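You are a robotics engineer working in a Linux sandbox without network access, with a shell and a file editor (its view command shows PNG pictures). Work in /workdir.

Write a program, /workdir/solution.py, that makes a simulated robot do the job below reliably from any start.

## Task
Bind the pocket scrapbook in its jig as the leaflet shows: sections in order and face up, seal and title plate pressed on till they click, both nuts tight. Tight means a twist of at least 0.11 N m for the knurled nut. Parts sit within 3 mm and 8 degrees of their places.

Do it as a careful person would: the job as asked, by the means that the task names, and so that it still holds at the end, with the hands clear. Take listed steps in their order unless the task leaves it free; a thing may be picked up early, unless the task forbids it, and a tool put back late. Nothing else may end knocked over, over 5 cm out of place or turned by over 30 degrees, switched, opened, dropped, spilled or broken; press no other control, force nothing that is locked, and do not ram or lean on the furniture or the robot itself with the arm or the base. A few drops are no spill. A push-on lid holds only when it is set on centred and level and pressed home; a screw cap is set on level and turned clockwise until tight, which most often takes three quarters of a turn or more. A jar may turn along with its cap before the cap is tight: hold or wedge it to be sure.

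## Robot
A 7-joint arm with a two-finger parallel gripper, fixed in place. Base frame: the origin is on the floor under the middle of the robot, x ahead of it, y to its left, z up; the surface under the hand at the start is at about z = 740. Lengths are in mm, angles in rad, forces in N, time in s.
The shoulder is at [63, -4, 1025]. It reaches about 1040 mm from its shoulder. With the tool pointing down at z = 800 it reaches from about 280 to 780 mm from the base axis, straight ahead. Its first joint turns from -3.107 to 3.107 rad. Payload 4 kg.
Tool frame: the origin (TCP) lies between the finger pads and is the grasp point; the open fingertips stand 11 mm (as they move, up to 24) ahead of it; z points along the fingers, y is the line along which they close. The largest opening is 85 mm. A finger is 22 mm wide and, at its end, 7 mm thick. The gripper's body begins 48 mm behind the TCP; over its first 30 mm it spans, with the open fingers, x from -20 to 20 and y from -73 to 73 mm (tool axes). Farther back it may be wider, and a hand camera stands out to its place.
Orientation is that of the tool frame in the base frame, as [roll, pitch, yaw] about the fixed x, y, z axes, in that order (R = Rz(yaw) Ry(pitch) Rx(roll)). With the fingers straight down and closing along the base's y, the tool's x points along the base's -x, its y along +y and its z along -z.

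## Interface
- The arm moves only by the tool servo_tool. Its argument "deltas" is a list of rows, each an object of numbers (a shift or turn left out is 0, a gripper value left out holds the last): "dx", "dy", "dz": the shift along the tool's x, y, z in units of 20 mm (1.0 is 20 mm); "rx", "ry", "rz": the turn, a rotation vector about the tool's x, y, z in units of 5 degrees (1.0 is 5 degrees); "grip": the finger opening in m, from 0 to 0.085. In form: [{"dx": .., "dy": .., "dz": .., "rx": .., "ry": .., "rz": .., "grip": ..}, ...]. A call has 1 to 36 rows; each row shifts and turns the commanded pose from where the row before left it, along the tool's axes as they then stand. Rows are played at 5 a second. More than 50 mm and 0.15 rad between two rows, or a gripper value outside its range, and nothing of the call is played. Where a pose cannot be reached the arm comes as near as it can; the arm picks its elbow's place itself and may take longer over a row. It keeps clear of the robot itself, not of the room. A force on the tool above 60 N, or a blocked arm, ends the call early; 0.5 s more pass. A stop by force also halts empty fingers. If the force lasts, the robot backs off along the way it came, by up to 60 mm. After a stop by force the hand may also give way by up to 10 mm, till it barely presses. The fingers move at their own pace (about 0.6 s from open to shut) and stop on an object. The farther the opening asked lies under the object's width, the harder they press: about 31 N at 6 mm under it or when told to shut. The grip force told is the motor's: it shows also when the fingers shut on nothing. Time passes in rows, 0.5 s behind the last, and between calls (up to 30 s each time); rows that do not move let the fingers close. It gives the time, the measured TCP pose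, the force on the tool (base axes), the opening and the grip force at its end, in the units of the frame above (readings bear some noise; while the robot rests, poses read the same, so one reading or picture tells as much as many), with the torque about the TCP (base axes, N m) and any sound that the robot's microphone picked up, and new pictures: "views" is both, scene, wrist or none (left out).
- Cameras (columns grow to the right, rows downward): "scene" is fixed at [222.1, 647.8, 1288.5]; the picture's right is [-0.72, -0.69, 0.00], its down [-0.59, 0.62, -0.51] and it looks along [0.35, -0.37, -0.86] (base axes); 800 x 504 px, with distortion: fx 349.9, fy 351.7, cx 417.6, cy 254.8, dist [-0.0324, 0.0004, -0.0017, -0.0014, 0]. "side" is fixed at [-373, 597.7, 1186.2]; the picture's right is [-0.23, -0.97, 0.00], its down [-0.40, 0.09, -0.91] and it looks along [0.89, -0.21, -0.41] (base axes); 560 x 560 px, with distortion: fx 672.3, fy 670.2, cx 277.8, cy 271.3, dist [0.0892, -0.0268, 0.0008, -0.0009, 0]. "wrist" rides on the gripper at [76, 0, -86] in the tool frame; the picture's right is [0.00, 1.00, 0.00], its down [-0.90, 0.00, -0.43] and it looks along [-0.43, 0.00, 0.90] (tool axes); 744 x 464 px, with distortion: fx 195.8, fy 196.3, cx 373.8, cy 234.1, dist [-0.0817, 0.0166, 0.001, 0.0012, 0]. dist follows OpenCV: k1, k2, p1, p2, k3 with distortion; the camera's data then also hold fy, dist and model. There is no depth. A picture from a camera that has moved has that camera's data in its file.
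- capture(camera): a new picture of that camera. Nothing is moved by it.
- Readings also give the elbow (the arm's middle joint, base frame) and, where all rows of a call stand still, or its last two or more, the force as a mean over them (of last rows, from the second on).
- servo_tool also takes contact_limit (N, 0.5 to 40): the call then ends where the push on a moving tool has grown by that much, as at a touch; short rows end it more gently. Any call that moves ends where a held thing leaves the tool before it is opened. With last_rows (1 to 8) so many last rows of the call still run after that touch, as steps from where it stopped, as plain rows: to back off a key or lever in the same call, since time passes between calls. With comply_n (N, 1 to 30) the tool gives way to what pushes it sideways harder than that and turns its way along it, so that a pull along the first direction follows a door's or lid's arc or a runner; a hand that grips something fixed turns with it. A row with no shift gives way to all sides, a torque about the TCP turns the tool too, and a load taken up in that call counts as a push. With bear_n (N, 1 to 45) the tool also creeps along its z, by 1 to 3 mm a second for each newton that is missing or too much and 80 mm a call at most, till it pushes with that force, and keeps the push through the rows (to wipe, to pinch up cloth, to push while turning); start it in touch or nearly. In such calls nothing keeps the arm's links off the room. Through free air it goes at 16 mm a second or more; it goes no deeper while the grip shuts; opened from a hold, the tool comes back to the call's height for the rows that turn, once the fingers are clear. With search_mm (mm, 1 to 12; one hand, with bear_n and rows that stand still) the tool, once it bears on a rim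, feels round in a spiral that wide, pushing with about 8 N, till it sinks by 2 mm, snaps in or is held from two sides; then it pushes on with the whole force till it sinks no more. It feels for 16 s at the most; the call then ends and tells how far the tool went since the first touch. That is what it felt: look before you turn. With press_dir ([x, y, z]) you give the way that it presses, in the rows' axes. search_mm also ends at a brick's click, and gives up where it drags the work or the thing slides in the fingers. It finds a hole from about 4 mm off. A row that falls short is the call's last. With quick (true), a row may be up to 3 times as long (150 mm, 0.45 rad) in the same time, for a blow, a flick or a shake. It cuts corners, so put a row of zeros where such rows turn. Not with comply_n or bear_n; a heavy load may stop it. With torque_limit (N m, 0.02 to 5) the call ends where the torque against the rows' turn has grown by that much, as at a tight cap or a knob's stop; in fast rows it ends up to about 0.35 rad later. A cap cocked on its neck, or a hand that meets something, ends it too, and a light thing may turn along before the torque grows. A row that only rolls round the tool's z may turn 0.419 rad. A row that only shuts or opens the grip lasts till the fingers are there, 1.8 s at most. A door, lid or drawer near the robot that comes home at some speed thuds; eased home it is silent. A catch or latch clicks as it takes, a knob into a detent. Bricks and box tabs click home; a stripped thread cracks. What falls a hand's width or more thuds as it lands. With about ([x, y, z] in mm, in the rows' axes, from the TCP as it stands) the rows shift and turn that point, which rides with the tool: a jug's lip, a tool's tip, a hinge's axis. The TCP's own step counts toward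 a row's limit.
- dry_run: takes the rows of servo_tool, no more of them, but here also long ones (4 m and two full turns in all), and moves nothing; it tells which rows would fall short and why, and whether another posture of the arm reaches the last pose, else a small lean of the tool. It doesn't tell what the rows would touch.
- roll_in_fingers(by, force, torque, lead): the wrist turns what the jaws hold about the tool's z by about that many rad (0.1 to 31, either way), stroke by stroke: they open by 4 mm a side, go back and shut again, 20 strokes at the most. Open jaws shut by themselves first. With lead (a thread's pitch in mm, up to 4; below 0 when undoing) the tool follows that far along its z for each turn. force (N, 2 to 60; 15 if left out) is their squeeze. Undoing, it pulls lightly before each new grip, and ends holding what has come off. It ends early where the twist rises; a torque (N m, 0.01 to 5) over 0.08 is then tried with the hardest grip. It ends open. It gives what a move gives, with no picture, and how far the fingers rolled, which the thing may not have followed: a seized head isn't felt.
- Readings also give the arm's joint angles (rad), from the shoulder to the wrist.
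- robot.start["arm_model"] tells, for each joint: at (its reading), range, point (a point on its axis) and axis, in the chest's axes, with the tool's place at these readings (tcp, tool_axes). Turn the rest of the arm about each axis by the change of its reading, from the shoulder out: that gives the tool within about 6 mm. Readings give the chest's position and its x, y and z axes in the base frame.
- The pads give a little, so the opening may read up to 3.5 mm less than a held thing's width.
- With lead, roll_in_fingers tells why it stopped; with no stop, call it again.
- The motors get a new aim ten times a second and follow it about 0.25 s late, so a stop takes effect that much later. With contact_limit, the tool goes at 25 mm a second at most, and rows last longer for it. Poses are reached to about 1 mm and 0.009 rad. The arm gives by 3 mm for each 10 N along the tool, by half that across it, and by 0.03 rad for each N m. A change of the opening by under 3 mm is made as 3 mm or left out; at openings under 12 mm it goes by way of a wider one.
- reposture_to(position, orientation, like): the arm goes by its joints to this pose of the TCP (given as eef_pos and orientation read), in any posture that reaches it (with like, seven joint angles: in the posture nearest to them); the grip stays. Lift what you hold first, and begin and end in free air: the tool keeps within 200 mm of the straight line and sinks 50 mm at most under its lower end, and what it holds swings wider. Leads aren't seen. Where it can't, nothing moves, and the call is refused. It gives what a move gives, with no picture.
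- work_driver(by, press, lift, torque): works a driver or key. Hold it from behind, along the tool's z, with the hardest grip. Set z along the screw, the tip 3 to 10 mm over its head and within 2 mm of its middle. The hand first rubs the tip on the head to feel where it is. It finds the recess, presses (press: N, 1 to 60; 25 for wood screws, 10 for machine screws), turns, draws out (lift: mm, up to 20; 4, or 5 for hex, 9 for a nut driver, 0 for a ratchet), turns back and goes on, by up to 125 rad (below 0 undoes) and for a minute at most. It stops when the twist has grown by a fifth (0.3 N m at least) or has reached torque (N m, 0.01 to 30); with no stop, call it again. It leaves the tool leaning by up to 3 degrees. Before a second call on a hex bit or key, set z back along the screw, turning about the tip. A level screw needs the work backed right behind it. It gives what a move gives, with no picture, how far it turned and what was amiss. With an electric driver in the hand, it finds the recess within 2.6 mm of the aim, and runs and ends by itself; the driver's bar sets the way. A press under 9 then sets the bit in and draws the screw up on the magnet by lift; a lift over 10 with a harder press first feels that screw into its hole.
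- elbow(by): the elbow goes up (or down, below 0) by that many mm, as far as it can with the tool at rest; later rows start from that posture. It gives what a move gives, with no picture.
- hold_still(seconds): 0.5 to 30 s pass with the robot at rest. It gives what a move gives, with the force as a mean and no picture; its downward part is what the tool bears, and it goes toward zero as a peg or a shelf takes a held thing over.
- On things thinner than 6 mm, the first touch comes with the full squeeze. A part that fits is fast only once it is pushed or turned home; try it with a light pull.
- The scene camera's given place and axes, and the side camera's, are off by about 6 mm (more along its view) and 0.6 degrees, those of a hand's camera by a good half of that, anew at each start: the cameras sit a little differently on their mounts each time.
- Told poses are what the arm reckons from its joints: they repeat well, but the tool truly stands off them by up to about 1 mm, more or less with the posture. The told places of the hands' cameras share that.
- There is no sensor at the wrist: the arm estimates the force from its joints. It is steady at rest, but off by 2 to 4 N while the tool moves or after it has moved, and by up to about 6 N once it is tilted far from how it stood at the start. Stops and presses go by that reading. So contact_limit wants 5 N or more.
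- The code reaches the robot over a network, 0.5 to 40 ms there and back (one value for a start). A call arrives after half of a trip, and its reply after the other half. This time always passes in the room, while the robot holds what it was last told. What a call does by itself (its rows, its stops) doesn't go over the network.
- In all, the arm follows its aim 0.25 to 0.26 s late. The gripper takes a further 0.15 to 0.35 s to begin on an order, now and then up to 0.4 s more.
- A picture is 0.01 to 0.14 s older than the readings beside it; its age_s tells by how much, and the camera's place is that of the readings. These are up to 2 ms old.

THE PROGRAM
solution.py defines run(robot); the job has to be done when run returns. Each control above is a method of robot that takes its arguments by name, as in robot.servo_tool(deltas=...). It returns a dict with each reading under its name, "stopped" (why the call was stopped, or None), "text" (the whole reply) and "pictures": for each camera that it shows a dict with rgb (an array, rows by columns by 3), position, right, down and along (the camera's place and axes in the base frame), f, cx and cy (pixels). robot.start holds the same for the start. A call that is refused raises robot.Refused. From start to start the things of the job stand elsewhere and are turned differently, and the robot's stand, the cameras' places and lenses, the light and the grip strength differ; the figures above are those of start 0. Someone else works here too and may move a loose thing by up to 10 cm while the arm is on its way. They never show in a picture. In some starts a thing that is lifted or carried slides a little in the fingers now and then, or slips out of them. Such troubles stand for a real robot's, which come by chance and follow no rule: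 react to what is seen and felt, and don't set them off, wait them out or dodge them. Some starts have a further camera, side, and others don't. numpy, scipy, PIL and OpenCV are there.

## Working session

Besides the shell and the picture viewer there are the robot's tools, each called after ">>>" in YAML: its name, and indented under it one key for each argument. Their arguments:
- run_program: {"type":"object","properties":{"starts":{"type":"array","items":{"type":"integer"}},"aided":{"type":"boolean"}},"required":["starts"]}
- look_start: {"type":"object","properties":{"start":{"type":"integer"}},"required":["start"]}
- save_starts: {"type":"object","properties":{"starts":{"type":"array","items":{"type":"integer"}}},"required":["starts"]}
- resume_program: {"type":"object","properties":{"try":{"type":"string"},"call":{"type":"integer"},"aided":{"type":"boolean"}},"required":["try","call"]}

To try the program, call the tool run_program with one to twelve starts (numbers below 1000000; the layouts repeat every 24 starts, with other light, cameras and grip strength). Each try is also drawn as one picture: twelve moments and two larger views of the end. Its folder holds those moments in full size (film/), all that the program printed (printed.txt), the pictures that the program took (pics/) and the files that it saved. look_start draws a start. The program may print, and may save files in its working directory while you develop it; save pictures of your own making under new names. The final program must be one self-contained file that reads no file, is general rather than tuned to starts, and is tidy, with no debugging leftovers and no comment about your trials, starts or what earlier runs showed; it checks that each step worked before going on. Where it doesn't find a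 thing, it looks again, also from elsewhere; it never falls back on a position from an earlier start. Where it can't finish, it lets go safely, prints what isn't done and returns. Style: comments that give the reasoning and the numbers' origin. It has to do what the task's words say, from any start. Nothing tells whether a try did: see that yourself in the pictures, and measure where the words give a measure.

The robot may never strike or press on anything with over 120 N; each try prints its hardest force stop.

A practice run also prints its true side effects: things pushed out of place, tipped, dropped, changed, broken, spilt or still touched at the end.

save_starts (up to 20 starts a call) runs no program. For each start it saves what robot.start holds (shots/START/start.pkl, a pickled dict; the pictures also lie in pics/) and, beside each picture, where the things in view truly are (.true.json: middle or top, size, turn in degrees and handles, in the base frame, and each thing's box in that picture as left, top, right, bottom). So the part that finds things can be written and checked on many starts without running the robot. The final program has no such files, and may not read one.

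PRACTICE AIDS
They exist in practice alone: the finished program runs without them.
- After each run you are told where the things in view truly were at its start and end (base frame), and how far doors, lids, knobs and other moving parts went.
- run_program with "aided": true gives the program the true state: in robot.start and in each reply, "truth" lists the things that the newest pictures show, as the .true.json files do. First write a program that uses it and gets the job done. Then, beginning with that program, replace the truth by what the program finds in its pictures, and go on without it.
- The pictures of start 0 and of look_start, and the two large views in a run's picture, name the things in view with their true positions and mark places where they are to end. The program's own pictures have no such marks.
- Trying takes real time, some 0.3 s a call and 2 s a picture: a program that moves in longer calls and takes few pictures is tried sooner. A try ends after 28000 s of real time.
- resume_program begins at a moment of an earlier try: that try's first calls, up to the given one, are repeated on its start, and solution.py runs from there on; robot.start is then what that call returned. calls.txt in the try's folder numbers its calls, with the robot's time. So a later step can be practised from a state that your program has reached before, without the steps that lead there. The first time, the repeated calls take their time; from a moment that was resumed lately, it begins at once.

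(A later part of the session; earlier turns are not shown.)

```bash
cd /workdir; cat src/00_head* src/10_camera* src/15_search* src/20_arm*
```

```text
"""Binds the pocket scrapbook."""
import copy
import functools
import itertools
import math

import cv2
import numpy as np
from scipy.optimize import linear_sum_assignment
from scipy.spatial.transform import Rotation


# ---------------------------------------------------------------- geometry

UP = np.array([0.0, 0.0, 1.0])


def heading(angle):
    """Level unit vector at this angle from the base's x."""
    return np.array([math.cos(angle), math.sin(angle), 0.0])


def bearing(vector):
    return math.atan2(vector[1], vector[0])


def wrap(angle):
    return (angle + math.pi) % (2 * math.pi) - math.pi


def turn(rotation_vector):
    return cv2.Rodrigues(np.asarray(rotation_vector, float))[0]


def turn_vector(matrix):
    return Rotation.from_matrix(matrix).as_rotvec()


def unit(vectors):
    return vectors / (np.linalg.norm(vectors, axis=-1, keepdims=True) + 1e-12)


def at_height(point, z):
    return np.array([point[0], point[1], z], float)


def level_gap(a, b):
    return math.hypot(a[0] - b[0], a[1] - b[1])


def ramp(value, bad, good):
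    return float(np.clip((value - bad) / (good - bad), 0, 1))


class Pose:
    """A frame: origin p (mm) and axes R (columns). pose(points) gives its points in the parent frame."""

    def __init__(self, p, R=np.eye(3)):
        self.p, self.R = np.array(p, float), np.array(R, float)

    @staticmethod
    def level(p, yaw):
        return Pose(p, turn(UP * yaw))

    def __call__(self, points):
        return np.asarray(points, float) @ self.R.T + self.p

    def __matmul__(self, other):
        return Pose(self(other.p), self.R @ other.R)

    def local(self, points):
        return (np.asarray(points, float) - self.p) @ self.R

    def inverse(self):
        return Pose(-self.p @ self.R, self.R.T)

    def shifted(self, by):
        return Pose(self.p + by, self.R)

    def at_height(self, z):
        return Pose(at_height(self.p, z), self.R)

    def nudged(self, six):
        """Shifted by six[:3] and turned about its own origin by six[3:], both in the parent's axes."""
        return Pose(self.p + six[:3], turn(six[3:]) @ self.R)

    def spun(self, angle):
        return Pose(self.p, self.R @ turn(UP * angle))

    @property
    def yaw(self):
        return bearing(self.R[:, 0])

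    @property
    def tilt(self):
        return math.acos(min(1.0, abs(self.R[2, 2])))


def alike(a, b, mm, rad):
    return np.linalg.norm(a.p - b.p) < mm and np.linalg.norm(turn_vector(a.R.T @ b.R)) < rad


# ---------------------------------------------------------------- pictures

def fingertip(opening):
    """How far the fingertips stand ahead of the TCP; felt by touching the table at these openings."""
    return float(np.interp(opening, [0, 16, 28, 40, 54, 66, 85], [24.0, 24.3, 23.9, 22.8, 20.6, 17.4, 11.0]))


def box_corners(xs, ys, zs):
    return np.array([(x, y, z) for x in xs for y in ys for z in zs], float)


def hand_hulls(opening):
    """Convex pieces that cover the gripper, in the tool frame: body, then pad and links of each finger."""
    tip, half = fingertip(opening), opening / 2
    hulls = [np.vstack([box_corners((-20, 20), (-35, 35), (-48,)), box_corners((-38, 38), (-45, 45), (-75, -100))])]
    for side in (-1, 1):
        knuckle = box_corners((-14, 14), (side * half, side * (half + 15)), (tip - 36,))
        hulls.append(np.vstack([box_corners((-11, 11), (side * half, side * (half + 7.5)), (tip,)), knuckle]))
        hulls.append(np.vstack([knuckle, box_corners((-20, 20), (side * (half + 2), side * (half + 22)), (tip - 48,)),
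                                box_corners((-20, 20), (side * 8, side * (64 + half / 4)), (-62, -90))]))
    return hulls


class View:
    """One picture and its camera. mount is the found error of the hand camera's told pose, in its own axes."""

    def __init__(self, picture, mount=np.zeros(6), tool=None, opening=0.0):
        self.rgb = np.asarray(picture["rgb"], np.float32)
        u, _, vt = np.linalg.svd(np.array([picture["right"], picture["down"], picture["along"]], float).T)
        self.told = Pose(picture["position"], u @ vt)
        self.focal = np.array([picture["f"], picture.get("fy", picture["f"])], float)
        self.middle = np.array([picture["cx"], picture["cy"]], float)
        self.dist = np.array(picture.get("dist", np.zeros(5)), float)
        self.tool, self.opening = tool, opening
        self.remount(mount)
        self.clear = np.ones(self.rgb.shape[:2], np.uint8)
        if tool is not None:
            for hull in hand_hulls(opening):
                self.blank(tool(hull))

    def remount(self, mount):
        self.camera = self.told @ Pose(mount[:3], turn(mount[3:]))

    def recoloured(self, rgb):
        other = copy.copy(self)
        other.rgb = np.asarray(rgb, np.float32)
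        return other

    def project(self, points):
        local = self.camera.local(points)
        depth = np.maximum(local[..., 2], 1.0)
        x, y = local[..., 0] / depth, local[..., 1] / depth
        r2 = np.minimum(x * x + y * y, 9.0)  # the lens polynomial means nothing far outside the picture
        k1, k2, p1, p2, k3 = self.dist
        gain = 1 + r2 * (k1 + r2 * (k2 + r2 * k3))
        bent = np.stack([x * gain + 2 * p1 * x * y + p2 * (r2 + 2 * x * x),
                         y * gain + p1 * (r2 + 2 * y * y) + 2 * p2 * x * y], -1)
        return np.where(local[..., 2:] > 1.0, bent * self.focal + self.middle, -1e4)

    def blank(self, hull, margin=3):
        """Leaves out the part of the picture that a convex body covers."""
        # Points between the corners follow the bent outline that the wide lens gives a straight edge.
        dense = np.vstack([hull * share + hull[:, None] * (1 - share) for share in (0.25, 0.5)]).reshape(-1, 3)
        pixels = self.project(dense[self.camera.local(dense)[:, 2] > 5])
        if len(pixels) > 2:
            outline = cv2.convexHull(np.clip(pixels, -3000, 3000).round().astype(np.int32))
            cv2.fillConvexPoly(self.clear, outline, 0)
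            cv2.polylines(self.clear, [outline], True, 0, 2 * margin)

    def sample(self, pixels):
        """Colours at these pixels, and whether each lies in the picture and clear of the hand."""
        grid = pixels.reshape(pixels.shape[0], -1, 2).astype(np.float32)
        colours = cv2.remap(self.rgb, grid, None, cv2.INTER_CUBIC, borderMode=cv2.BORDER_REPLICATE)
        seen = cv2.remap(self.clear, grid, None, cv2.INTER_NEAREST) > 0
        return colours.reshape(pixels.shape[:-1] + (3,)), seen.reshape(pixels.shape[:-1])

    def colours(self, pose, outline):
        """The colours in sight along an outline, lifted off zero so that ratios hold in deep shade."""
        colours, seen = self.sample(self.project(pose(outline.points.reshape(-1, 3))))
        return np.maximum(colours[seen], 0) + 8 if seen.any() else np.ones((1, 3))

    def plan(self, pose, half, step):
        """The picture redrawn on a plane: rows run along the pose's y, columns along its x."""
        xs, ys = (np.arange(-round(h / step), round(h / step) + 1) * step for h in half)
        points = pose(np.stack(np.broadcast_arrays(xs[None, :], ys[:, None], 0.0), -1))
        return self.sample(self.project(points)) + (points,)


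# ---------------------------------------------------------------- fitting outlines to pictures

SAMPLES = 6  # per piece of an outline; their mean profile evens out grain and printed patterns


class Outline:
    """Short pieces of a thing's edges in its own frame.

    points, out (away from the thing) and along are pieces x SAMPLES x 3. sign is +1 where the outside is the
    brighter side, -1 where it is the darker, 0 where that isn't known.
    """

    def __init__(self, points, out, along, sign=0, weight=1.0):
        self.points = np.asarray(points, float)
        self.out, self.along = (np.broadcast_to(v, self.points.shape) for v in (out, along))
        self.sign, self.weight = (np.broadcast_to(v, len(self.points)).astype(float) for v in (sign, weight))

    def __add__(self, other):
        return Outline(*(np.concatenate([getattr(self, name), getattr(other, name)])
                         for name in ("points", "out", "along", "sign", "weight")))

    def only(self, keep):
        return Outline(self.points[keep], self.out[keep], self.along[keep], self.sign[keep], self.weight[keep])

    def moved(self, by, trust=1.0):
        return Outline(self.points + by, self.out, self.along, self.sign, self.weight * trust)

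    def facing(self, eye):
        """Tangent of the angle under which the wall below each piece is seen; below 0 the wall is hidden."""
        sight = eye - self.points.mean(1)
        return (sight * self.out.mean(1)).sum(1) / np.maximum(sight[:, 2], 1.0)

    def upper_rim(self, eye):
        """A wall in view adds its foot as a second edge close by, so its rim is trusted less."""
        return Outline(self.points, self.out, self.along, self.sign,
                       self.weight * np.where(self.facing(eye) > 0.03, 0.3, 1.0))

    def silhouette(self, eye, height):
        """The outer edge of a body of one colour: the foot of walls in view, the rim of the others."""
        drop = np.where(self.facing(eye) > 0, height, 0.0)[:, None, None] * UP
        return Outline(self.points - drop, self.out, self.along, self.sign, self.weight)


def joined(outlines):
    first, *others = outlines
    return sum(others, first)


def spread(pieces):
    return ((np.arange(pieces * SAMPLES) + 0.5) / (pieces * SAMPLES)).reshape(pieces, SAMPLES, 1)


def line(start, end, out, piece=10.0, **kind):
    start, end = np.asarray(start, float), np.asarray(end, float)
    pieces = max(1, round(np.linalg.norm(end - start) / piece))
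    return Outline(start + spread(pieces) * (end - start), out, unit(end - start), **kind)


def polygon(corners, z=0.0, trim=1.5, piece=10.0, **kind):
    """Sides of a polygon, each cut short by trim at its corners, which blur rounds off."""
    corners = np.array([at_height(c, z) for c in corners])
    following = np.roll(corners, -1, 0)
    sense = np.sign(np.cross(corners, following)[:, 2].sum())
    return joined(line(a + unit(b - a) * trim, b - unit(b - a) * trim, sense * np.cross(unit(b - a), UP), piece, **kind)
                  for a, b in zip(corners, following))


def rectangle(half, **kind):
    x, y = half
    return polygon([(x, -y), (x, y), (-x, y), (-x, -y)], **kind)


def circle(centre, radius, pieces=8, **kind):
    angles = spread(pieces)[..., 0] * 2 * math.pi
    out = np.stack([np.cos(angles), np.sin(angles), 0 * angles], -1)
    return Outline(np.asarray(centre, float) + radius * out, out, np.cross(UP, out), **kind)


def rod(eye, foot, low, high, radius, **kind):
    """The two silhouette lines of an upright rod."""
    foot = np.asarray(foot, float)
    sight = at_height(eye - foot, 0.0)
    side = unit(np.cross(UP, sight))
    left, right = (line(foot + s * radius * side + low * UP, foot + s * radius * side + high * UP, s * side, **kind)
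                   for s in (-1, 1))
    return left + right


class Edges:
    """Where a picture shows the pieces of an outline, looked for within reach pixels of a supposed pose."""

    def __init__(self, view, outline, pose, reach):
        world = pose(outline.points)
        pixels = view.project(world)
        along = unit(view.project(world + 0.5 * outline.along @ pose.R.T) - pixels)
        normal = along[..., ::-1] * [1, -1]
        outward = view.project(world + 0.5 * outline.out @ pose.R.T) - pixels
        normal = normal * np.where((normal * outward).sum(-1, keepdims=True) < 0, -1, 1)
        steps = np.arange(-reach - 1.0, reach + 1.01, 0.25)
        colours, seen = view.sample(pixels[:, :, None] + normal[:, :, None] * steps[:, None])
        profile = colours.mean(1)
        # The step over 1.5 pixels, relative to the brightness there, so that shade and full light count alike.
        step = (profile[:, 6:] - profile[:, :-6]) / (profile.mean((1, 2)) + 40)[:, None, None]
        strength = np.sqrt((step ** 2).mean(-1))
        strength[step.mean(-1) * outline.sign[:, None] < 0] = 0
        offsets, inner = steps[4:-4], strength[:, 1:-1]
        peak = (inner >= strength[:, :-2]) & (inner > strength[:, 2:])
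        best = (peak * inner * np.exp(-(offsets / reach) ** 2)).argmax(1)
        rows = np.arange(len(best))
        before, top, after = (strength[rows, best + k] for k in range(3))
        offset = offsets[best] + 0.125 * (before - after) / np.minimum(before - 2 * top + after, -1e-6)
        visible = seen[:, :, len(steps) // 2 - 4:len(steps) // 2 + 5].all((1, 2)) & seen[rows, :, best + 4].all(1)
        found = visible & peak[rows, best] & (top > 0.025)
        self.view, self.outline, self.found, self.visible = view, outline, found, visible
        self.points, self.normal = outline.points[found], normal[found]
        self.target = (pixels * normal).sum(-1).mean(1)[found] + offset[found]
        self.weight = (outline.weight * np.minimum(top / 0.12, 1.0))[found]

    def errors(self, pose):
        return (self.view.project(pose(self.points)) * self.normal).sum(-1).mean(1) - self.target


EDGE_NOISE = 0.35  # pixels; the scatter of a piece about a good fit


class Fit:
    """The pose of a thing from its outline in one or more views.

    shape(eye) gives the outline as seen from eye (in the thing's frame). The guess holds the result with the
    spreads in sigma (mm, rad; its own axes). Where mount is given, the hand camera's mount is refined too.
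    support is the share of the pieces in sight that lie on an edge; shown is the share in sight.
    """

    def __init__(self, views, shape, guess, sigma, reaches=(5, 3, 2, 1.5), mount=None):
        sigma = np.array(sigma if mount is None else (*sigma, *MOUNT_SIGMA), float)
        state = np.zeros(6) if mount is None else np.r_[np.zeros(6), mount]

        def pose_at(values):
            if mount is not None:
                for view in views:
                    view.remount(values[6:])
            return guess @ Pose(values[:3], turn(values[3:6]))

        def errors_at(values):
            pose = pose_at(values)
            return np.concatenate([e.errors(pose) for e in edges])

        probe = np.tile([1e-2] * 3 + [1e-4] * 3, len(state) // 6)
        for reach in reaches:
            pose = pose_at(state)
            edges = [Edges(view, shape(pose.local(view.camera.p)), pose, reach) for view in views]
            weight = np.concatenate([e.weight for e in edges])
            errors = errors_at(state)
            slopes = np.stack([errors_at(state + d) - errors for d in np.diag(probe)], 1) / probe
            change = np.zeros(len(state))
            for width in np.geomspace(reach, max(reach / 4, 0.5), 6):  # stray edges lose their say step by step
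                trust = weight / (1 + ((errors + slopes @ change) / width) ** 2) ** 2 / EDGE_NOISE ** 2
                normal = slopes.T @ (slopes * trust[:, None]) + np.diag(sigma ** -2)
                change = -np.linalg.solve(normal, slopes.T @ (trust * errors) + state / sigma ** 2)
            state = state + change
        self.pose, self.mount, self.edges = pose_at(state), state[6:], edges
        in_sight = sum((e.outline.weight * e.visible).sum() for e in edges)
        self.support = (weight * np.exp(-(errors_at(state) / 0.9) ** 2)).sum() / max(in_sight, 1e-6)
        self.shown = in_sight / sum(e.outline.weight.sum() for e in edges)


# The hand camera is told to be off by about 3.5 mm (more along its view) and 0.35 degrees.
MOUNT_SIGMA = (5.0, 5.0, 10.0, 0.01, 0.01, 0.01)


# ---------------------------------------------------------------- searching pictures

class Plan:
    """A picture redrawn from above on a level plane, to be searched for outlines."""

    def __init__(self, view, centre, half, step):
        self.view, self.step = view, step
        self.rgb, self.seen, self.points = view.plan(Pose(centre), (half, half), step)
        # Very flat lines of sight smear the picture beyond use.
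        sight = view.camera.p - self.points
        self.seen &= sight[..., 2] > 0.42 * np.linalg.norm(sight, axis=-1)
        smooth = cv2.GaussianBlur(self.rgb, (0, 0), 0.7)
        level = smooth.mean(-1, keepdims=True) + 40
        gx, gy = (cv2.Sobel(smooth, cv2.CV_32F, dx, 1 - dx) / 8 / level for dx in (1, 0))
        self.steepness = np.sqrt((gx * gx + gy * gy).mean(-1))
        # An edge's direction as a doubled angle is the same for either sense of the step, and sums to
        # nothing over a pattern. Its length nears 1 for a clear edge, however strong.
        scale = self.seen / (self.steepness ** 2 + 0.025 ** 2)
        self.field = [cv2.GaussianBlur((part.mean(-1) * scale).astype(np.float32), (0, 0), 0.6)
                      for part in (gx * gx - gy * gy, 2 * gx * gy)]

    def scores(self, outline, yaw):
        """For each place, the mean agreement of the edges there with the outline at this yaw (1 at best)."""
        R = turn(UP * yaw)
        points = outline.points.reshape(-1, 3) @ R.T
        angle = np.arctan2(*(outline.out.reshape(-1, 3) @ R.T)[:, 1::-1].T)
        weight = np.repeat(outline.weight, SAMPLES) / outline.weight.sum() / SAMPLES
        cells = np.round(points[:, 1::-1] / self.step).astype(int)
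        half = np.abs(cells).max(0)
        total = 0
        for part, wave in zip(self.field, (np.cos, np.sin)):
            kernel = np.zeros(2 * half + 1, np.float32)
            np.add.at(kernel, tuple((cells + half).T), weight * wave(2 * angle))
            total = total + cv2.filter2D(part, -1, kernel, borderType=cv2.BORDER_CONSTANT)
        return total

    def score(self, outline, pose):
        return self.scores(outline, pose.yaw).flat[np.linalg.norm(self.points - pose.p, axis=-1).argmin()]

    def matches(self, outline, yaws, least, apart, most=12):
        """The best places and yaws for a flat outline, at least apart mm from each other."""
        best, which = np.full(self.seen.shape, -1.0, np.float32), np.zeros(self.seen.shape)
        for yaw in yaws:
            scores = self.scores(outline, yaw)
            which[scores > best] = yaw
            best = np.maximum(best, scores)
        found = []
        while len(found) < most and best.max() > least:
            cell = np.unravel_index(best.argmax(), best.shape)
            found.append(Pose.level(self.points[cell], which[cell]))
            cv2.circle(best, (int(cell[1]), int(cell[0])), round(apart / self.step), -1.0, -1)
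        return found


def half_turn(step_degrees):
    return np.radians(np.arange(0, 180, step_degrees))


# ---------------------------------------------------------------- the arm

ROW_MM, ROW_RAD = 20.0, math.radians(5)  # servo_tool's units
MOST_ROWS = 36
SHOULDER = np.array([60.0, 0.0, 1025.0])
WRIST_TO_TCP = 309.5  # from the arm's model, as is the 735 mm of upper arm and forearm together
REACH = 720.0  # shoulder to wrist, with the elbow still a little bent
MOST_WRIST_ROLL = math.radians(150)  # the last joint ends at 175 degrees
TOUCH = 6.0  # N; the force reading errs by up to 4 N while the arm moves


class Setback(Exception):
    """A step went wrong in a way that another try may mend."""


def downward(angle):
    """Tool axes with the fingers straight down and the camera's side (tool x) at this angle."""
    return np.c_[heading(angle), np.cross(-UP, heading(angle)), -UP]


def stance(pose):
    """A tool pose's roll against the direction away from the shoulder, and its lean in its own axes."""
    axis = np.cross(-UP, pose.R[:, 2])
    lean = unit(axis) * math.atan2(np.linalg.norm(axis), -pose.R[2, 2])
    upright = turn(-lean) @ pose.R
    return wrap(bearing(upright[:, 0]) - bearing(pose.p - SHOULDER)), lean @ upright


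def in_reach(tool):
    wrist = tool((0, 0, -WRIST_TO_TCP))
    return (np.linalg.norm(wrist - SHOULDER) <= REACH and level_gap(wrist, SHOULDER) > 230
            and abs(stance(tool)[0]) < MOST_WRIST_ROLL - 0.3 * tool.tilt)


def drawn_in(tool):
    """The same pose, shifted level toward the shoulder as far as it takes to reach it."""
    wrist = tool((0, 0, -WRIST_TO_TCP)) - SHOULDER
    excess = math.hypot(*wrist[:2]) - math.sqrt((REACH + 5) ** 2 - wrist[2] ** 2)
    return tool.shifted(-max(excess, 0.0) * unit(at_height(wrist, 0)))


def between(a, b, step):
    """Poses along the straight line from a to b. The hand rolls the way round that the last joint allows."""
    (roll_a, lean_a), (roll_b, lean_b) = stance(a), stance(b)
    first = roll_a + bearing(a.p - SHOULDER)
    roll = roll_b - roll_a + wrap(bearing(b.p - SHOULDER) - bearing(a.p - SHOULDER))
    swing = abs(roll) + np.linalg.norm(lean_b - lean_a)
    count = max(1, math.ceil(max(np.linalg.norm(b.p - a.p) / step, swing / 0.13)))  # a row turns 0.15 rad at most
    return [Pose(a.p + s * (b.p - a.p), downward(first + s * roll) @ turn(lean_a + s * (lean_b - lean_a)))
            for s in np.arange(1, count + 1) / count]


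class Arm:
    """The controls in terms of poses. aim is the commanded pose, from which the next rows count."""

    def __init__(self, robot):
        self.robot = robot
        self.mount = np.zeros(6)
        self.clicked = False
        self.read(robot.start)
        self.aim = self.pose

    def read(self, reply):
        self.reply = reply
        self.pose = Pose(reply["eef_pos"], Rotation.from_euler("xyz", reply["orientation"]).as_matrix())
        self.opening, self.stopped = reply["opening"], reply.get("stopped") or ""
        sounds = "".join(line for line in reply.get("text", "").splitlines() if line.startswith("heard"))
        self.clicked |= "snap" in sounds or "click" in sounds

    def rows(self, poses):
        rows = []
        for before, after in zip([self.aim] + poses, poses):
            step = np.r_[before.local(after.p) / ROW_MM, turn_vector(before.R.T @ after.R) / ROW_RAD]
            rows.append(dict(zip(("dx", "dy", "dz", "rx", "ry", "rz"), map(float, step))))
        return rows

    def play(self, poses, grip=None, **options):
        """Runs one row a pose. True if it ended at a touch that it was told to feel for."""
        for first in range(0, len(poses), MOST_ROWS):
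            part = poses[first:first + MOST_ROWS]
            rows = self.rows(part)
            if grip is not None:
                rows[0]["grip"] = float(np.clip(grip, 0, 85)) / 1000
            self.read(self.robot.servo_tool(deltas=rows, **options))
            self.aim = self.commanded([self.aim] + part, options)
            if self.stopped and options and "left the tool" not in self.stopped:
                return True
            if self.stopped:
                raise Setback(self.stopped)
        return False

    def commanded(self, poses, options):
        """Where the robot counts on from after a call along these poses."""
        if "row's line" in self.stopped:
            path = [pose for a, b in zip(poses, poses[1:]) for pose in between(a, b, 0.2)]
            return min(path, key=lambda pose: np.linalg.norm(pose.p - self.pose.p))
        last = poses[-1]
        if self.stopped or "bear_n" in options or np.linalg.norm(last.p - self.pose.p) > 5:
            return self.pose
        # The readings scatter about the commanded pose; leaning toward them keeps small errors from adding up.
        return last.nudged(0.4 * np.r_[self.pose.p - last.p, turn_vector(self.pose.R @ last.R.T)])

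    def move(self, *goals, step=35.0, **options):
        """Goes through the goals, step mm a row, and rests for a row so that a picture shows the last pose."""
        poses = [self.aim]
        for goal in goals:
            poses += map(drawn_in, between(poses[-1], goal, step))
        return self.play(poses[1:] + poses[-1:], **options)

    def feel(self, goal, step=3.0):
        """Goes slowly toward the goal; True if something was met on the way."""
        return self.move(goal, step=step, contact_limit=TOUCH)

    def rise(self, by, step=20.0):
        self.move(self.aim.shifted(by * UP), step=step)

    def settle(self, goal, within=0.4):
        """The joints stick and come to rest up to 1 mm off, elsewhere after each new approach of 3 mm or more."""
        for _ in range(6):
            self.move(goal.shifted(3 * UP), goal)
            twist = abs(turn_vector(self.pose.R @ goal.R.T)[2])
            if level_gap(self.pose.p, goal.p) + 20 * twist < within:
                break

    def grip(self, opening):
        self.play([self.aim], grip=opening)

    def bear(self, force):
        self.play([self.aim] * 4, bear_n=force)

    def wipe(self, way, force):
        """Slides the fingertips this way over what they touch, pressing down on it."""
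        self.play(between(self.aim, self.aim.shifted(way), 4.0), bear_n=force, press_dir=list(-self.aim.R[2]))

    def roll(self, **options):
        self.read(self.robot.roll_in_fingers(**options))
        self.aim = self.pose

    def look(self):
        picture = self.robot.capture(camera="wrist")["pictures"]["wrist"]
        return View(picture, self.mount, self.pose, self.opening)
```

```bash
cd /workdir; cat src/30_parts* src/40_book* src/50_stock* | cut -c1-200
```

```text
# ---------------------------------------------------------------- the parts
# Sizes are measured on the kit. Each part's frame lies in the middle of its top face: x runs across the book,
# away from the spine, and y along the spine, toward the book's head.

TABLE, RACK_FLOOR, RAILS, JIG_TOP = 740.0, 743.0, 751.0, 758.0
POSTS = np.array([(-19.0, 35.0, 0.0), (-19.0, -35.0, 0.0)])
POST_HEIGHT = 63.0  # over the back cover's underside; the last 4 mm are a cone
BRACKET_HEIGHT = 4.8

JIG_PLATE = rectangle((50, 75), z=-0.8, piece=15)  # its rounded edge shows a little under the top
BRACKET = ((28.6, 54.7), (14.7, 54.7), (14.7, 62.7), (36.6, 62.7), (36.6, 36.7), (28.6, 36.7))
JIG_BRACKETS = joined(polygon([(sx * x, sy * y) for x, y in BRACKET], z=BRACKET_HEIGHT, sign=1)
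                      for sx in (-1, 1) for sy in (-1, 1))

# Spreads for a fit (x, y, z in mm; roll, pitch, yaw in rad).
LYING = (4, 4, 4, 0.03, 0.03, 0.1)  # from one picture, which tells little of a tilt
ASKEW = (4, 4, 8, 0.12, 0.12, 0.1)
FLAT = (2, 2, 0.3, 0.002, 0.002, 0.1)  # on a surface of known height


def jig_shape(eye):
    return JIG_BRACKETS.silhouette(eye, BRACKET_HEIGHT) + JIG_PLATE.upper_rim(eye)


def posts_shape(eye, low, high):
    return joined(rod(eye, post, low, high, 2.4, piece=5) for post in POSTS)


def holes(x):
    return joined(circle((x, y, 0), 2.9, 4, weight=1.5) for y in POSTS[:, 1])


def best(fits):
    return max(fits, key=lambda fit: fit.quality)


def hole_contrast(view, pose, x, y):
    """A hole's colour against the face round it, as a logarithm."""
    hole, face = (view.colours(pose, circle((x, y, 0), radius, 2)) for radius in (1.0, 5.3))
    return np.log(hole.mean(0) / np.median(face, 0))


class Part:
    """A kind of loose part: how it is seen and how it is held."""

    name = ""
    half, thick = (0.0, 0.0), 0.0
    place = (0.0, 0.0)  # in the book's frame
    flat = None  # its outline from above
    step = 1.3  # mm a pixel when a picture is searched for it; about what the hand camera gives from 250 mm
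    yaws = half_turn(3)  # 1.5 degrees off moves a board's corner by one such pixel
    flips = (0.0,)  # turns that the flat outline doesn't tell apart but the full shape does
    twins = (0.0,)  # turns that no picture tells apart
    spins = (0.0,)  # turns that make no difference to the part at all
    least = 0.5  # the quality from which a fit is believed
    sides = (math.pi / 2, -math.pi / 2)  # where the hand camera may point, in the part's frame
    grip_at = (0.0, 0.0)
    width = 0.0  # between the jaws
    slack = 7.0  # between each open jaw and the part
    tips = -4.5  # the fingertips' height over the part's underside, where there is room for that
    stands = 0.0  # what stands up from its top face
    shifts = (0.0,)  # of the grip along the jaws
    rolls = (0.0,)  # degrees by which the jaws may stand askew to the part's sides
    most_pitch, most_roll = 6.0, 2.0  # degrees that the hand may lean when it sets the part in the book

    def shape(self, eye):
        return self.flat.upper_rim(eye)

    def tint(self, view):
        return view

    def likeness(self, view, pose):
        """From 0 to 1: whether the colours at this pose are the part's. Edges alone fit many things."""
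        return 1.0

    def fit(self, views, guess, sigma, reaches=(5, 3, 2, 1.5)):
        fit = Fit([self.tint(view) for view in views], self.shape, guess, sigma, reaches)
        fit.quality = fit.support * min(1.0, fit.shown / 0.8) * max(self.likeness(view, fit.pose) for view in views)
        return fit

    def match(self, views, guess):
        return best(self.fit(views, guess.spun(flip), LYING) for flip in self.flips)

    def sightings(self, view, centre, half, rests, possible):
        """The fits of this part in a square of the picture, best first. rests are heights it may lie on."""
        fits = []
        for rest in rests:
            plan = Plan(self.tint(view), at_height(centre, rest + self.thick), half, self.step)
            guesses = plan.matches(self.flat, self.yaws, 0.3, min(self.half))
            fits += [self.match([view], guess) for guess in guesses]
        kept = []
        for fit in sorted(fits, key=lambda fit: -fit.quality):
            apart = all(level_gap(fit.pose.p, k.pose.p) > min(self.half) for k in kept)
            if fit.quality > self.least and apart and possible(self, fit.pose, view.camera.p):
                kept.append(fit)
        return kept

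    def nearest(self, pose, other):
        """Of the poses that look the same as pose, the one turned most like other."""
        return min((pose.spun(turned) for turned in self.twins), key=lambda p: abs(wrap(p.yaw - other.yaw)))

    def corners(self):
        x, y = self.half
        return box_corners((-x, x), (-y, y), (0, -self.thick))

    def underside(self):
        xs, ys = (np.linspace(-reach, reach, math.ceil(reach / 2) + 1) for reach in self.half)
        return box_corners(xs, ys, (-self.thick,))

    def height_at(self, pose, points):
        """The part's top under each point; 0 beside it."""
        local = pose.local(points)
        return (np.abs(local[:, :2]) < self.half).all(1) * pose(local * (1, 1, 0))[:, 2]


class Section(Part):
    half, thick, width = (27.0, 53.0), 4.4, 54.0
    flat = rectangle(half)
    flips = (0.0, math.pi)
    shifts = (0.0, 12.0, -12.0)  # the gripper's links are 40 mm wide, and have to go between the posts
    rolls = (0.0, 2.0, -2.0, 4.0, -4.0)  # at 4 degrees one finger stands 4 mm lower than the other

    def __init__(self, name):
        self.name = name

    def shape(self, eye):
        return self.flat.upper_rim(eye) + holes(POSTS[0, 0])

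    def likeness(self, view, pose):
        """A busy print can pass for holes, so the margin between the holes must also be plain."""
        rgb, seen, _ = view.plan(pose @ Pose((POSTS[0, 0], 0, 0)), (5, 26), 1.0)
        grey = np.log(np.maximum(rgb.mean(-1), 0) + 40)
        busy = np.abs(cv2.GaussianBlur(grey, (0, 0), 0.8) - cv2.GaussianBlur(grey, (0, 0), 3))
        pierced = max(np.abs(hole_contrast(view, pose, x, y)).max() for x, y, _ in POSTS)
        return ramp(busy[seen].mean() if seen.any() else 0.05, 0.2, 0.0) * ramp(pierced, -0.15, 0.25)


class FrontCover(Section):
    half, thick, width = (28.0, 54.0), 3.0, 56.0
    flat = rectangle(half)


class BackCover(Part):
    """It is taken by both posts: they stand clear of whatever the cover lies on or against."""

    name = "back cover"
    half, thick = (28.0, 54.0), 3.0
    paper = rectangle((24, 50), sign=-1)  # pale, inside a dark border
    border = rectangle((27.9, 53.8), sign=1, weight=0.5)
    flat = paper + border
    flips = (0.0, math.pi)
    sides = (0.0, math.pi)
    grip_at, width, slack, tips = (POSTS[0, 0], 0.0), 74.8, 5.1, 28.0
    stands = 32.0
    rolls = (0.0, 2.0, -2.0)

    def board(self, eye):
        return self.paper + self.border.silhouette(eye, self.thick)

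    def shape(self, eye):
        return self.board(eye) + posts_shape(eye, 2, 55)

    def likeness(self, view, pose):
        border, paper = (view.colours(pose, rectangle(half)).mean(-1) for half in ((26, 52), (20, 46)))
        return ramp(np.percentile(border, 70) / np.median(paper), 0.8, 0.6)

    def match(self, views, guess):
        # A tilt swings the posts far out of place, so the board alone gives it first.
        guess = Fit(views, self.board, guess, ASKEW, (7, 5, 3, 2)).pose
        return best(self.fit(views, guess.spun(flip), LYING, (8, 5, 3, 2, 1.5)) for flip in self.flips)


class Strip(Part):
    name, place = "brass strip", (POSTS[0, 0], 0.0)
    half, thick, width, slack, tips = (8.0, 51.0), 3.0, 16.0, 4.5, -3.0
    flat = rectangle(half) + holes(0)
    twins = spins = (0.0, math.pi)
    rolls = (0.0, 4.0, -4.0, 8.0, -8.0, 12.0, -12.0)  # it is narrow, so both fingers still reach it
    most_pitch, most_roll = 10.0, 4.0

    def shape(self, eye):
        return rectangle(self.half).upper_rim(eye) + holes(0)

    def likeness(self, view, pose):
        face = view.colours(pose, rectangle((4, 27)))
        brassy = ramp(np.percentile(face[:, 2] / face[:, 0], 30), 1.2, 0.6)
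        return brassy * ramp(max(hole_contrast(view, pose, 0, y).mean() for y in POSTS[:, 1]), 0.0, -0.5)


class Emblem(Part):
    """What is pressed into a frame on the front cover. The jaws close along the spine, clear of the posts."""

    step = 0.9
    sides = (0.0, math.pi)
    slack = 5.0
    tips = 2.3  # the frames stand 1.5 mm proud of the cover
    most_pitch = 0.0


class Plate(Emblem):
    name, place = "title plate", (9.5, 24.0)
    half, thick, width = (15.0, 9.0), 5.0, 18.0
    label = rectangle((12.8, 6.9), sign=-1, piece=4, trim=1)
    flat = label
    yaws = half_turn(6)
    twins = (0.0, math.pi)

    def shape(self, eye):
        return self.label + rectangle(self.half, piece=5, weight=0.3).upper_rim(eye)

    def likeness(self, view, pose):
        """A white label with dark lettering, in a brass rim that has much less blue in it."""
        paper, rim = (view.colours(pose, rectangle(half)) for half in ((11, 5), (14.2, 8.2)))
        lettering = view.colours(pose, line((-9, 0, 0), (9, 0, 0), UP, piece=4))
        whiter = np.median(paper[:, 2] / paper[:, 0]) - np.percentile(rim[:, 2] / rim[:, 0], 70)
        return ramp(whiter, 0.0, 0.1) * ramp(lettering.mean() / np.median(paper.mean(-1)), 1.05, 0.9)


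class Seal(Emblem):
    name, place = "seal", (9.5, -24.0)
    half, thick, width = (14.0, 14.0), 7.0, 28.0
    # The wax's radius every 15 degrees, with the bee upright. Its lobes tell how the seal is turned.
    radii = (12.7, 12.1, 11.7, 11.6, 11.5, 11.6, 11.5, 11.7, 12.4, 12.7, 12.0, 11.3,
             11.2, 12.9, 12.7, 11.6, 11.5, 11.8, 11.9, 11.8, 11.5, 11.4, 11.8, 12.5)
    wax = polygon([r * heading(k * math.pi / 12) for k, r in enumerate(radii)], trim=0, sign=1)
    flat = circle((0, 0, 0), 11.9)
    yaws = (0.0,)
    flips = np.radians(np.arange(0, 360, 20))

    def shape(self, eye):
        return self.wax.silhouette(eye, 4.0)

    def likeness(self, view, pose):
        red, green, _ = view.colours(pose, circle((0, 0, 0), 9, 4)).T
        return ramp(np.percentile((red - green) / (red + 30), 20), 0.15, 0.35)

    def tint(self, view):
        """Red shows dark and all else pale, which hides the brass rim and the shadows beside the wax."""
        green_share = (view.rgb[..., 1:2] + 2) / (view.rgb[..., :1] + 2)
        return view.recoloured(np.repeat(20 + 400 * np.clip(green_share - 0.35, 0, 0.45), 3, -1))


class Nut(Part):
    name = "nut"
    half, thick, width = (8.0, 8.0), 10.5, 16.0
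    bore = circle((0, 0, 0), 2.6, 4, sign=1, weight=1.5)
    flat = circle((0, 0, 0), 8) + bore
    step = 0.9
    yaws = (0.0,)
    sides = spins = np.radians(np.arange(0, 360, 15))
    tips = 1.5
    most_pitch = 0.0

    def shape(self, eye):
        return circle((0, 0, 0), 8, 10).upper_rim(eye) + self.bore

    def likeness(self, view, pose):
        """A smooth face round a dark bore, and another colour beyond it on most sides."""
        face, beyond = (np.log(view.colours(pose, circle((0, 0, 0), radius, 4))) for radius in (5.3, 10.5))
        rough = np.abs(face - np.roll(face, 1, 0)).mean()
        apart = np.percentile(np.abs(beyond - np.median(face, 0)).max(-1), 30)
        return ramp(hole_contrast(view, pose, 0, 0).mean(), -0.1, -0.4) * ramp(rough, 0.14, 0.07) * ramp(apart, 0, 0.15)


BACK, STRIP, PLATE, SEAL, NUT = BackCover(), Strip(), Plate(), Seal(), Nut()
# In the leaflet's order.
BOARDS = [Section(name + " section") for name in (
    "road map", "marbled", "ledger", "bus ticket", "postage", "music", "blue patterned", "moth", "dictionary",
    "shell")] + [FrontCover("front cover")]


# ---------------------------------------------------------------- the book in its jig

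class Book:
    """pose is the middle of the back cover's underside; it has 0.6 mm of play in the jig."""

    def __init__(self, pose):
        self.pose = pose
        self.layers = []  # what lies on the posts, from the back cover up
        self.emblems = []
        self.nuts = []  # the posts that have one

    @property
    def top(self):
        return sum(part.thick for part in self.layers)

    def stand_at(self, pose):
        self.pose = Pose.level(at_height(pose.p, JIG_TOP), pose.yaw)

    def seat(self, part):
        """Where the part goes next."""
        place = POSTS[len(self.nuts), :2] if part is NUT else part.place
        return self.pose @ Pose((*place, self.top + part.thick))

    def height_at(self, points, margin=0.0):
        """The top of the jig or the book, widened by margin, under each point; 0 beside them."""
        x, y, _ = np.moveaxis(self.pose.local(points), -1, 0)
        wide, long = np.abs(x) - margin, np.abs(y) - margin
        tops = [JIG_TOP * ((wide < 50) & (long < 75)),
                (JIG_TOP + BRACKET_HEIGHT) * ((wide < 37) & (long < 63) & (np.abs(y) + margin > 36))]
        if self.layers:
            boards = sum(part.thick for part in self.layers if part is not STRIP)
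            tops.append((JIG_TOP + boards) * ((wide < 28) & (long < 54)))
            tops += [(JIG_TOP + boards + part.thick) * (np.abs(x - part.place[0]) < part.half[0] + margin)
                     * (np.abs(y - part.place[1]) < part.half[1] + margin)
                     for part in self.emblems + [STRIP] * (STRIP in self.layers)]
            tops += [(JIG_TOP + POST_HEIGHT) * (np.hypot(x - px, y - py) < margin + (8 if k < len(self.nuts) else 2.5))
                     for k, (px, py, _) in enumerate(POSTS)]
        return np.max(tops, 0)

    def shape(self, eye):
        """The posts count most; what lies on them, and the jig, may be half a millimetre off."""
        jig = jig_shape(eye)
        if not self.layers:
            return jig
        middles = jig.points.mean(1)
        sight = (eye - middles) / (eye[2] - middles[:, 2:])
        passing = middles + sight * (np.linspace(6, max(self.top, 6), 8)[:, None, None] - middles[:, 2:])
        hidden = ((np.abs(passing[..., 0]) < 29) & (np.abs(passing[..., 1]) < 55)).any(0)
        outlines = [jig.only(~hidden).moved(0, 0.15), posts_shape(eye, self.top + 1, POST_HEIGHT - 5)]
        for layer in range(len(self.layers) - 1 - (self.layers[-1] is STRIP), len(self.layers)):
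            part = self.layers[layer]
            origin = np.array([*part.place, sum(p.thick for p in self.layers[:layer + 1])])
            rim = part.board(eye - origin) if part is BACK else rectangle(part.half).upper_rim(eye - origin)
            outlines.append(rim.moved(origin, 0.4))
        return joined(outlines)

    def fit(self, views, guess):
        return Fit(views, self.shape, guess, (3, 3, 0.7, 0.001, 0.001, 0.05))

    def explains(self, part, pose, eye):
        """Whether what looks like a loose part at this pose, seen from eye, is rather the jig or the book."""
        under = self.height_at(pose.p, -3)
        if pose.p[2] < min(under, JIG_TOP + self.top) - 2:
            return True
        # One picture tells a thing's direction much better than its distance.
        top = JIG_TOP + (POST_HEIGHT if part is NUT else self.top)
        at = self.pose.local(eye + (pose.p - eye) * (eye[2] - top) / (eye[2] - pose.p[2]))
        if part is NUT:
            return any(level_gap(at, post) < 8 for post in self.nuts)
        return part in BOARDS and level_gap(at, (0, 0)) < 8 and pose.p[2] < top + 2.5


# ---------------------------------------------------------------- the loose parts on the table

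def table_colour(view, jig):
    """The bare table's colour, which stands for the light and the camera's colour cast."""
    rgb, seen, _ = view.plan(Pose(at_height(jig.p, TABLE), jig.R), (380, 170), 2.0)
    rgb = cv2.GaussianBlur(rgb, (0, 0), 1)
    rough = cv2.GaussianBlur(np.abs(cv2.Laplacian(rgb.mean(-1), cv2.CV_32F)), (0, 0), 2)
    high, low = rgb.max(-1), rgb.min(-1)
    return np.median(rgb[seen & (high < 235) & (low > 0.68 * high) & (rough < np.percentile(rough[seen], 40))], 0)


def looks(view, pose, table):
    """What tells the boards apart, and how far this picture can be trusted with it (0 to 1).

    Pale paper burns out in full light, so only the shadiest third of the margin and of the page is used.
    """
    rgb, seen, points = view.plan(pose, (24, 49), 1.0)
    x, y, _ = np.moveaxis(pose.local(points), -1, 0)
    margin, page = seen & (x < -13) & (np.abs(np.abs(y) - 35) > 6), seen & (x > -8)
    if margin.sum() < 150 or page.sum() < 600:
        return np.zeros(len(LOOKS_SPREAD)), 0.0
    colour = np.log((np.clip(rgb, 0, 255) + 8) / (table + 8)).astype(np.float32)

    def blurred(region, mm):
        mask = np.repeat(region[..., None], 3, -1).astype(np.float32)
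        return cv2.GaussianBlur(colour * mask, (0, 0), mm) / (cv2.GaussianBlur(mask, (0, 0), mm) + 1e-6)

    def shadiest(region, mm):
        light = blurred(region, mm).mean(-1)
        return region & (light <= np.percentile(light[region], 35))

    shady_margin, shady_page = shadiest(margin, 2), shadiest(page, 10)
    paper = np.median(colour[shady_margin], 0)
    printing = (colour - blurred(page, 4))[shady_page]
    strength = np.sqrt((printing ** 2).mean()) + 0.002
    ink, hues = printing.mean(1) / strength, (printing[:, ::2] - printing[:, 1:2]) / strength
    features = np.r_[paper[::2] - paper[1], paper.mean(), hues.std(0), ink @ hues / len(ink),
                     (ink ** 3).mean() / (ink.std() + 0.01) ** 3, math.log(strength)]
    white = (rgb[shady_page].min(-1) > 240).mean()
    clipped = np.mean([(rgb[region].max(-1) > 250).mean() for region in (shady_margin, shady_page)])
    near = min(1.0, 200 / np.linalg.norm(view.camera.p - pose.p))
    return features, (1 - white) * (1 - 0.7 * clipped) * near ** 2


# Each board's looks run from the first row, in shade, to the second, in glare. Columns: the paper's red and blue
# against its green, and its lightness; how much the print varies in red and blue; how these go with its darkness;
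# how sparse the print is, and how strong. All but the sparseness stem from logarithms of the colours.
LOOKS = np.array([
    [(0.06, 0.03, -0.26, 0.43, 0.18, -0.07, -0.05, -1.02, -2.29),  # road map
     (0.03, 0.10, 0.47, 0.96, 0.30, -0.23, -0.17, -2.08, -3.33)],
    [(1.06, -0.37, -0.68, 0.72, 0.29, -0.62, 0.24, -0.42, -1.33),  # marbled
     (0.44, -0.11, 0.09, 0.73, 0.38, -0.60, 0.30, -0.82, -2.38)],
    [(-0.26, -0.26, -0.61, 0.58, 0.33, -0.15, 0.24, -1.69, -2.67),  # ledger
     (-0.20, -0.11, 0.33, 1.33, 0.14, -0.81, 0.05, -2.02, -3.23)],
    [(0.23, -1.25, -0.38, 0.13, 0.71, -0.10, 0.51, -1.33, -1.73),  # bus ticket
     (-0.03, -0.08, 0.40, 0.35, 0.47, -0.26, 0.42, -1.44, -2.48)],
    [(0.29, 0.41, -0.78, 0.53, 0.42, 0.10, -0.27, -0.18, -1.76),  # postage
     (0.17, 0.33, 0.34, 0.68, 0.42, 0.51, -0.33, -1.29, -1.90)],
    [(0.12, -0.16, 0.01, 0.08, 0.17, -0.05, 0.13, -3.75, -2.52),  # music
     (0.01, 0.09, 0.38, 0.28, 0.82, -0.22, 0.63, -2.80, -2.00)],
    [(-0.48, 0.27, -0.39, 0.52, 0.25, 0.42, -0.17, -1.10, -2.00),  # blue patterned
     (-0.30, 0.13, 0.40, 1.21, 0.20, 0.85, -0.12, -1.63, -3.08)],
    [(0.56, -0.92, -0.38, 0.59, 1.26, -0.15, 0.36, -3.59, -1.84),  # moth
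     (0.08, -0.20, 0.25, 0.32, 0.61, -0.20, 0.21, -3.68, -2.05)],
    [(0.10, -0.06, -1.06, 0.21, 0.26, -0.05, 0.10, -1.58, -2.54),  # dictionary
     (0.05, 0.05, 0.20, 0.11, 0.12, -0.02, 0.01, -2.17, -3.06)],
    [(0.44, 0.11, -0.12, 0.42, 0.46, -0.12, 0.28, -2.86, -2.40),  # shell
     (0.02, 0.11, 0.44, 0.57, 0.53, -0.49, 0.38, -3.09, -2.84)],
    [(-0.23, -0.10, -1.27, 0.12, 0.23, -0.05, 0.20, -0.85, -1.58),  # front cover
     (-0.20, -0.08, -0.78, 0.21, 0.67, -0.19, 0.55, -1.17, -1.42)],
])
LOOKS_SPREAD = np.array((0.04, 0.05, 0.29, 0.06, 0.08, 0.05, 0.06, 0.51, 0.34))


def misfit(features):
    """For each board, how unlike it these looks are. One stray feature counts for little."""
    offset, span = (features - LOOKS[:, 0]) / LOOKS_SPREAD, (LOOKS[:, 1] - LOOKS[:, 0]) / LOOKS_SPREAD
    glare = np.clip((offset * span).sum(-1) / (span ** 2).sum(-1), -0.15, 1.15)
    return 3 * np.log1p((offset - glare[:, None] * span) ** 2 / 5).sum(-1)


MOST_DOUBT = 25.0  # true sightings stay under 20


class Track:
    """A thing seen on the table, and what all its pictures say."""

    def __init__(self, pose):
        self.pose, self.quality = pose, 0.0
        self.strikes = 0  # close looks and grips that didn't bear it out
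        # Until a picture shows its print, it is a poor likeness of every board.
        self.misfits, self.weight = np.full(len(BOARDS), 1.2), 0.1

    def learn(self, features, weight):
        # The best pictures count far more than the many from afar.
        self.misfits, self.weight = self.misfits + weight ** 2 * misfit(features), self.weight + weight ** 2

    def doubt(self, part):
        doubt = 20 * (1 - self.quality) + 5 * self.strikes
        if part in BOARDS:  # what it is more like some other board counts twice
            doubt += (2 * self.misfits[BOARDS.index(part)] - self.misfits.min()) / self.weight
        return doubt


class Stock:
    """The parts that still lie about. The boards share one list, and are told apart all together."""

    def __init__(self, book, table):
        self.book, self.table = book, table
        self.layout = book.pose  # where the jig stood at first, which tells where the table is free
        self.boards = []
        self.others = {part: [] for part in (BACK, PLATE, SEAL, STRIP, NUT)}
        self.last_seen = {}  # the poses of parts that are no longer where they were
        self.bare = []  # free points of the table
        self.vacated = []  # poses on the rails from which boards were taken

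    def tracks(self, part):
        return self.others.get(part, self.boards)

    def note(self, view, part, centre, half, rests):
        """Searches a picture for parts of this kind, and returns the tracks of those seen."""
        seen = []
        for fit in part.sightings(view, centre, half, rests, self.possible):
            features, weight = looks(view, fit.pose, self.table) if part in BOARDS else (None, 0.0)

            def same(track):
                contrary = weight and weight * (misfit(features)[track.misfits.argmin()] - misfit(features).min())
                return (level_gap(track.pose.p, fit.pose.p) < min(part.half) and track not in seen
                        and (alike(track.pose, fit.pose, 6, 0.1) or contrary < 4))

            track = next(filter(same, self.tracks(part)), None)
            if track is None:
                track = Track(self.last_seen.get(part, self.layout))
                self.tracks(part).append(track)
            track.pose, track.quality = part.nearest(fit.pose, track.pose), max(track.quality, fit.quality)
            if weight:
                track.learn(features, weight * fit.quality)
            seen.append(track)
        return seen

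    def possible(self, part, pose, eye):
        """Only the book is high enough to prop a part up far over the racks."""
        propped = self.book.height_at(pose.p, max(part.half)) > 0
        highest = JIG_TOP + POST_HEIGHT + 15 if propped else RAILS + 25
        return TABLE - 5 < pose.p[2] < highest and not self.book.explains(part, pose, eye)

    def named(self, part):
        """The track of each part of this kind that has one."""
        tracks = self.tracks(part)
        wanted = [board for board in BOARDS if board not in self.book.layers] if part in BOARDS else [part]
        # Each part may also stay without a track, at a doubt that a true sighting doesn't reach.
        doubts = [[track.doubt(p) for track in tracks] + [MOST_DOUBT] * len(wanted) for p in wanted]
        columns = linear_sum_assignment(doubts)[1] if wanted else []
        return {p: tracks[column] for p, column in zip(wanted, columns) if column < len(tracks)}

    def likeliest(self, part):
        return self.named(part).get(part)

    def neighbours(self, part):
        """The other boards that lie about, with their poses."""
        return [(board, track.pose) for board, track in self.named(BOARDS[0]).items() if board is not part]

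    def put(self, part, track, pose):
        track.pose = pose
        self.tracks(part).append(track)

    def forget(self, part, track):
        self.tracks(part).remove(track)


def bare_places(view, layout, table, radius):
    """Points of the table between the racks' front and back with nothing within radius."""
    plan = Plan(view, at_height(view.camera.p, TABLE), 300, 2.0)
    hue = np.log(cv2.GaussianBlur(np.maximum(plan.rgb, 0), (0, 0), 1.5) + 8) - np.log(table + 8)
    bare = plan.seen & (plan.steepness < 0.05) & (np.ptp(hue, axis=-1) < 0.2)
    room = plan.step * cv2.distanceTransform(np.pad(bare, 1).astype(np.uint8), cv2.DIST_L2, 5)[1:-1, 1:-1]
    # A wall beyond the table's rim is as plain as the table, but doesn't join up with what lies round the racks.
    patches = cv2.connectedComponents((room > 3).astype(np.uint8))[1]
    table_top = np.isin(patches, patches[(room > 3) & (np.abs(layout.local(plan.points)[..., 0]) < 330)])
    points = plan.points[::8, ::8][(table_top & (room > radius))[::8, ::8]]
    return [point for point in points if np.all(np.abs(layout.local(point)[:2]) < (480, 130))]
```

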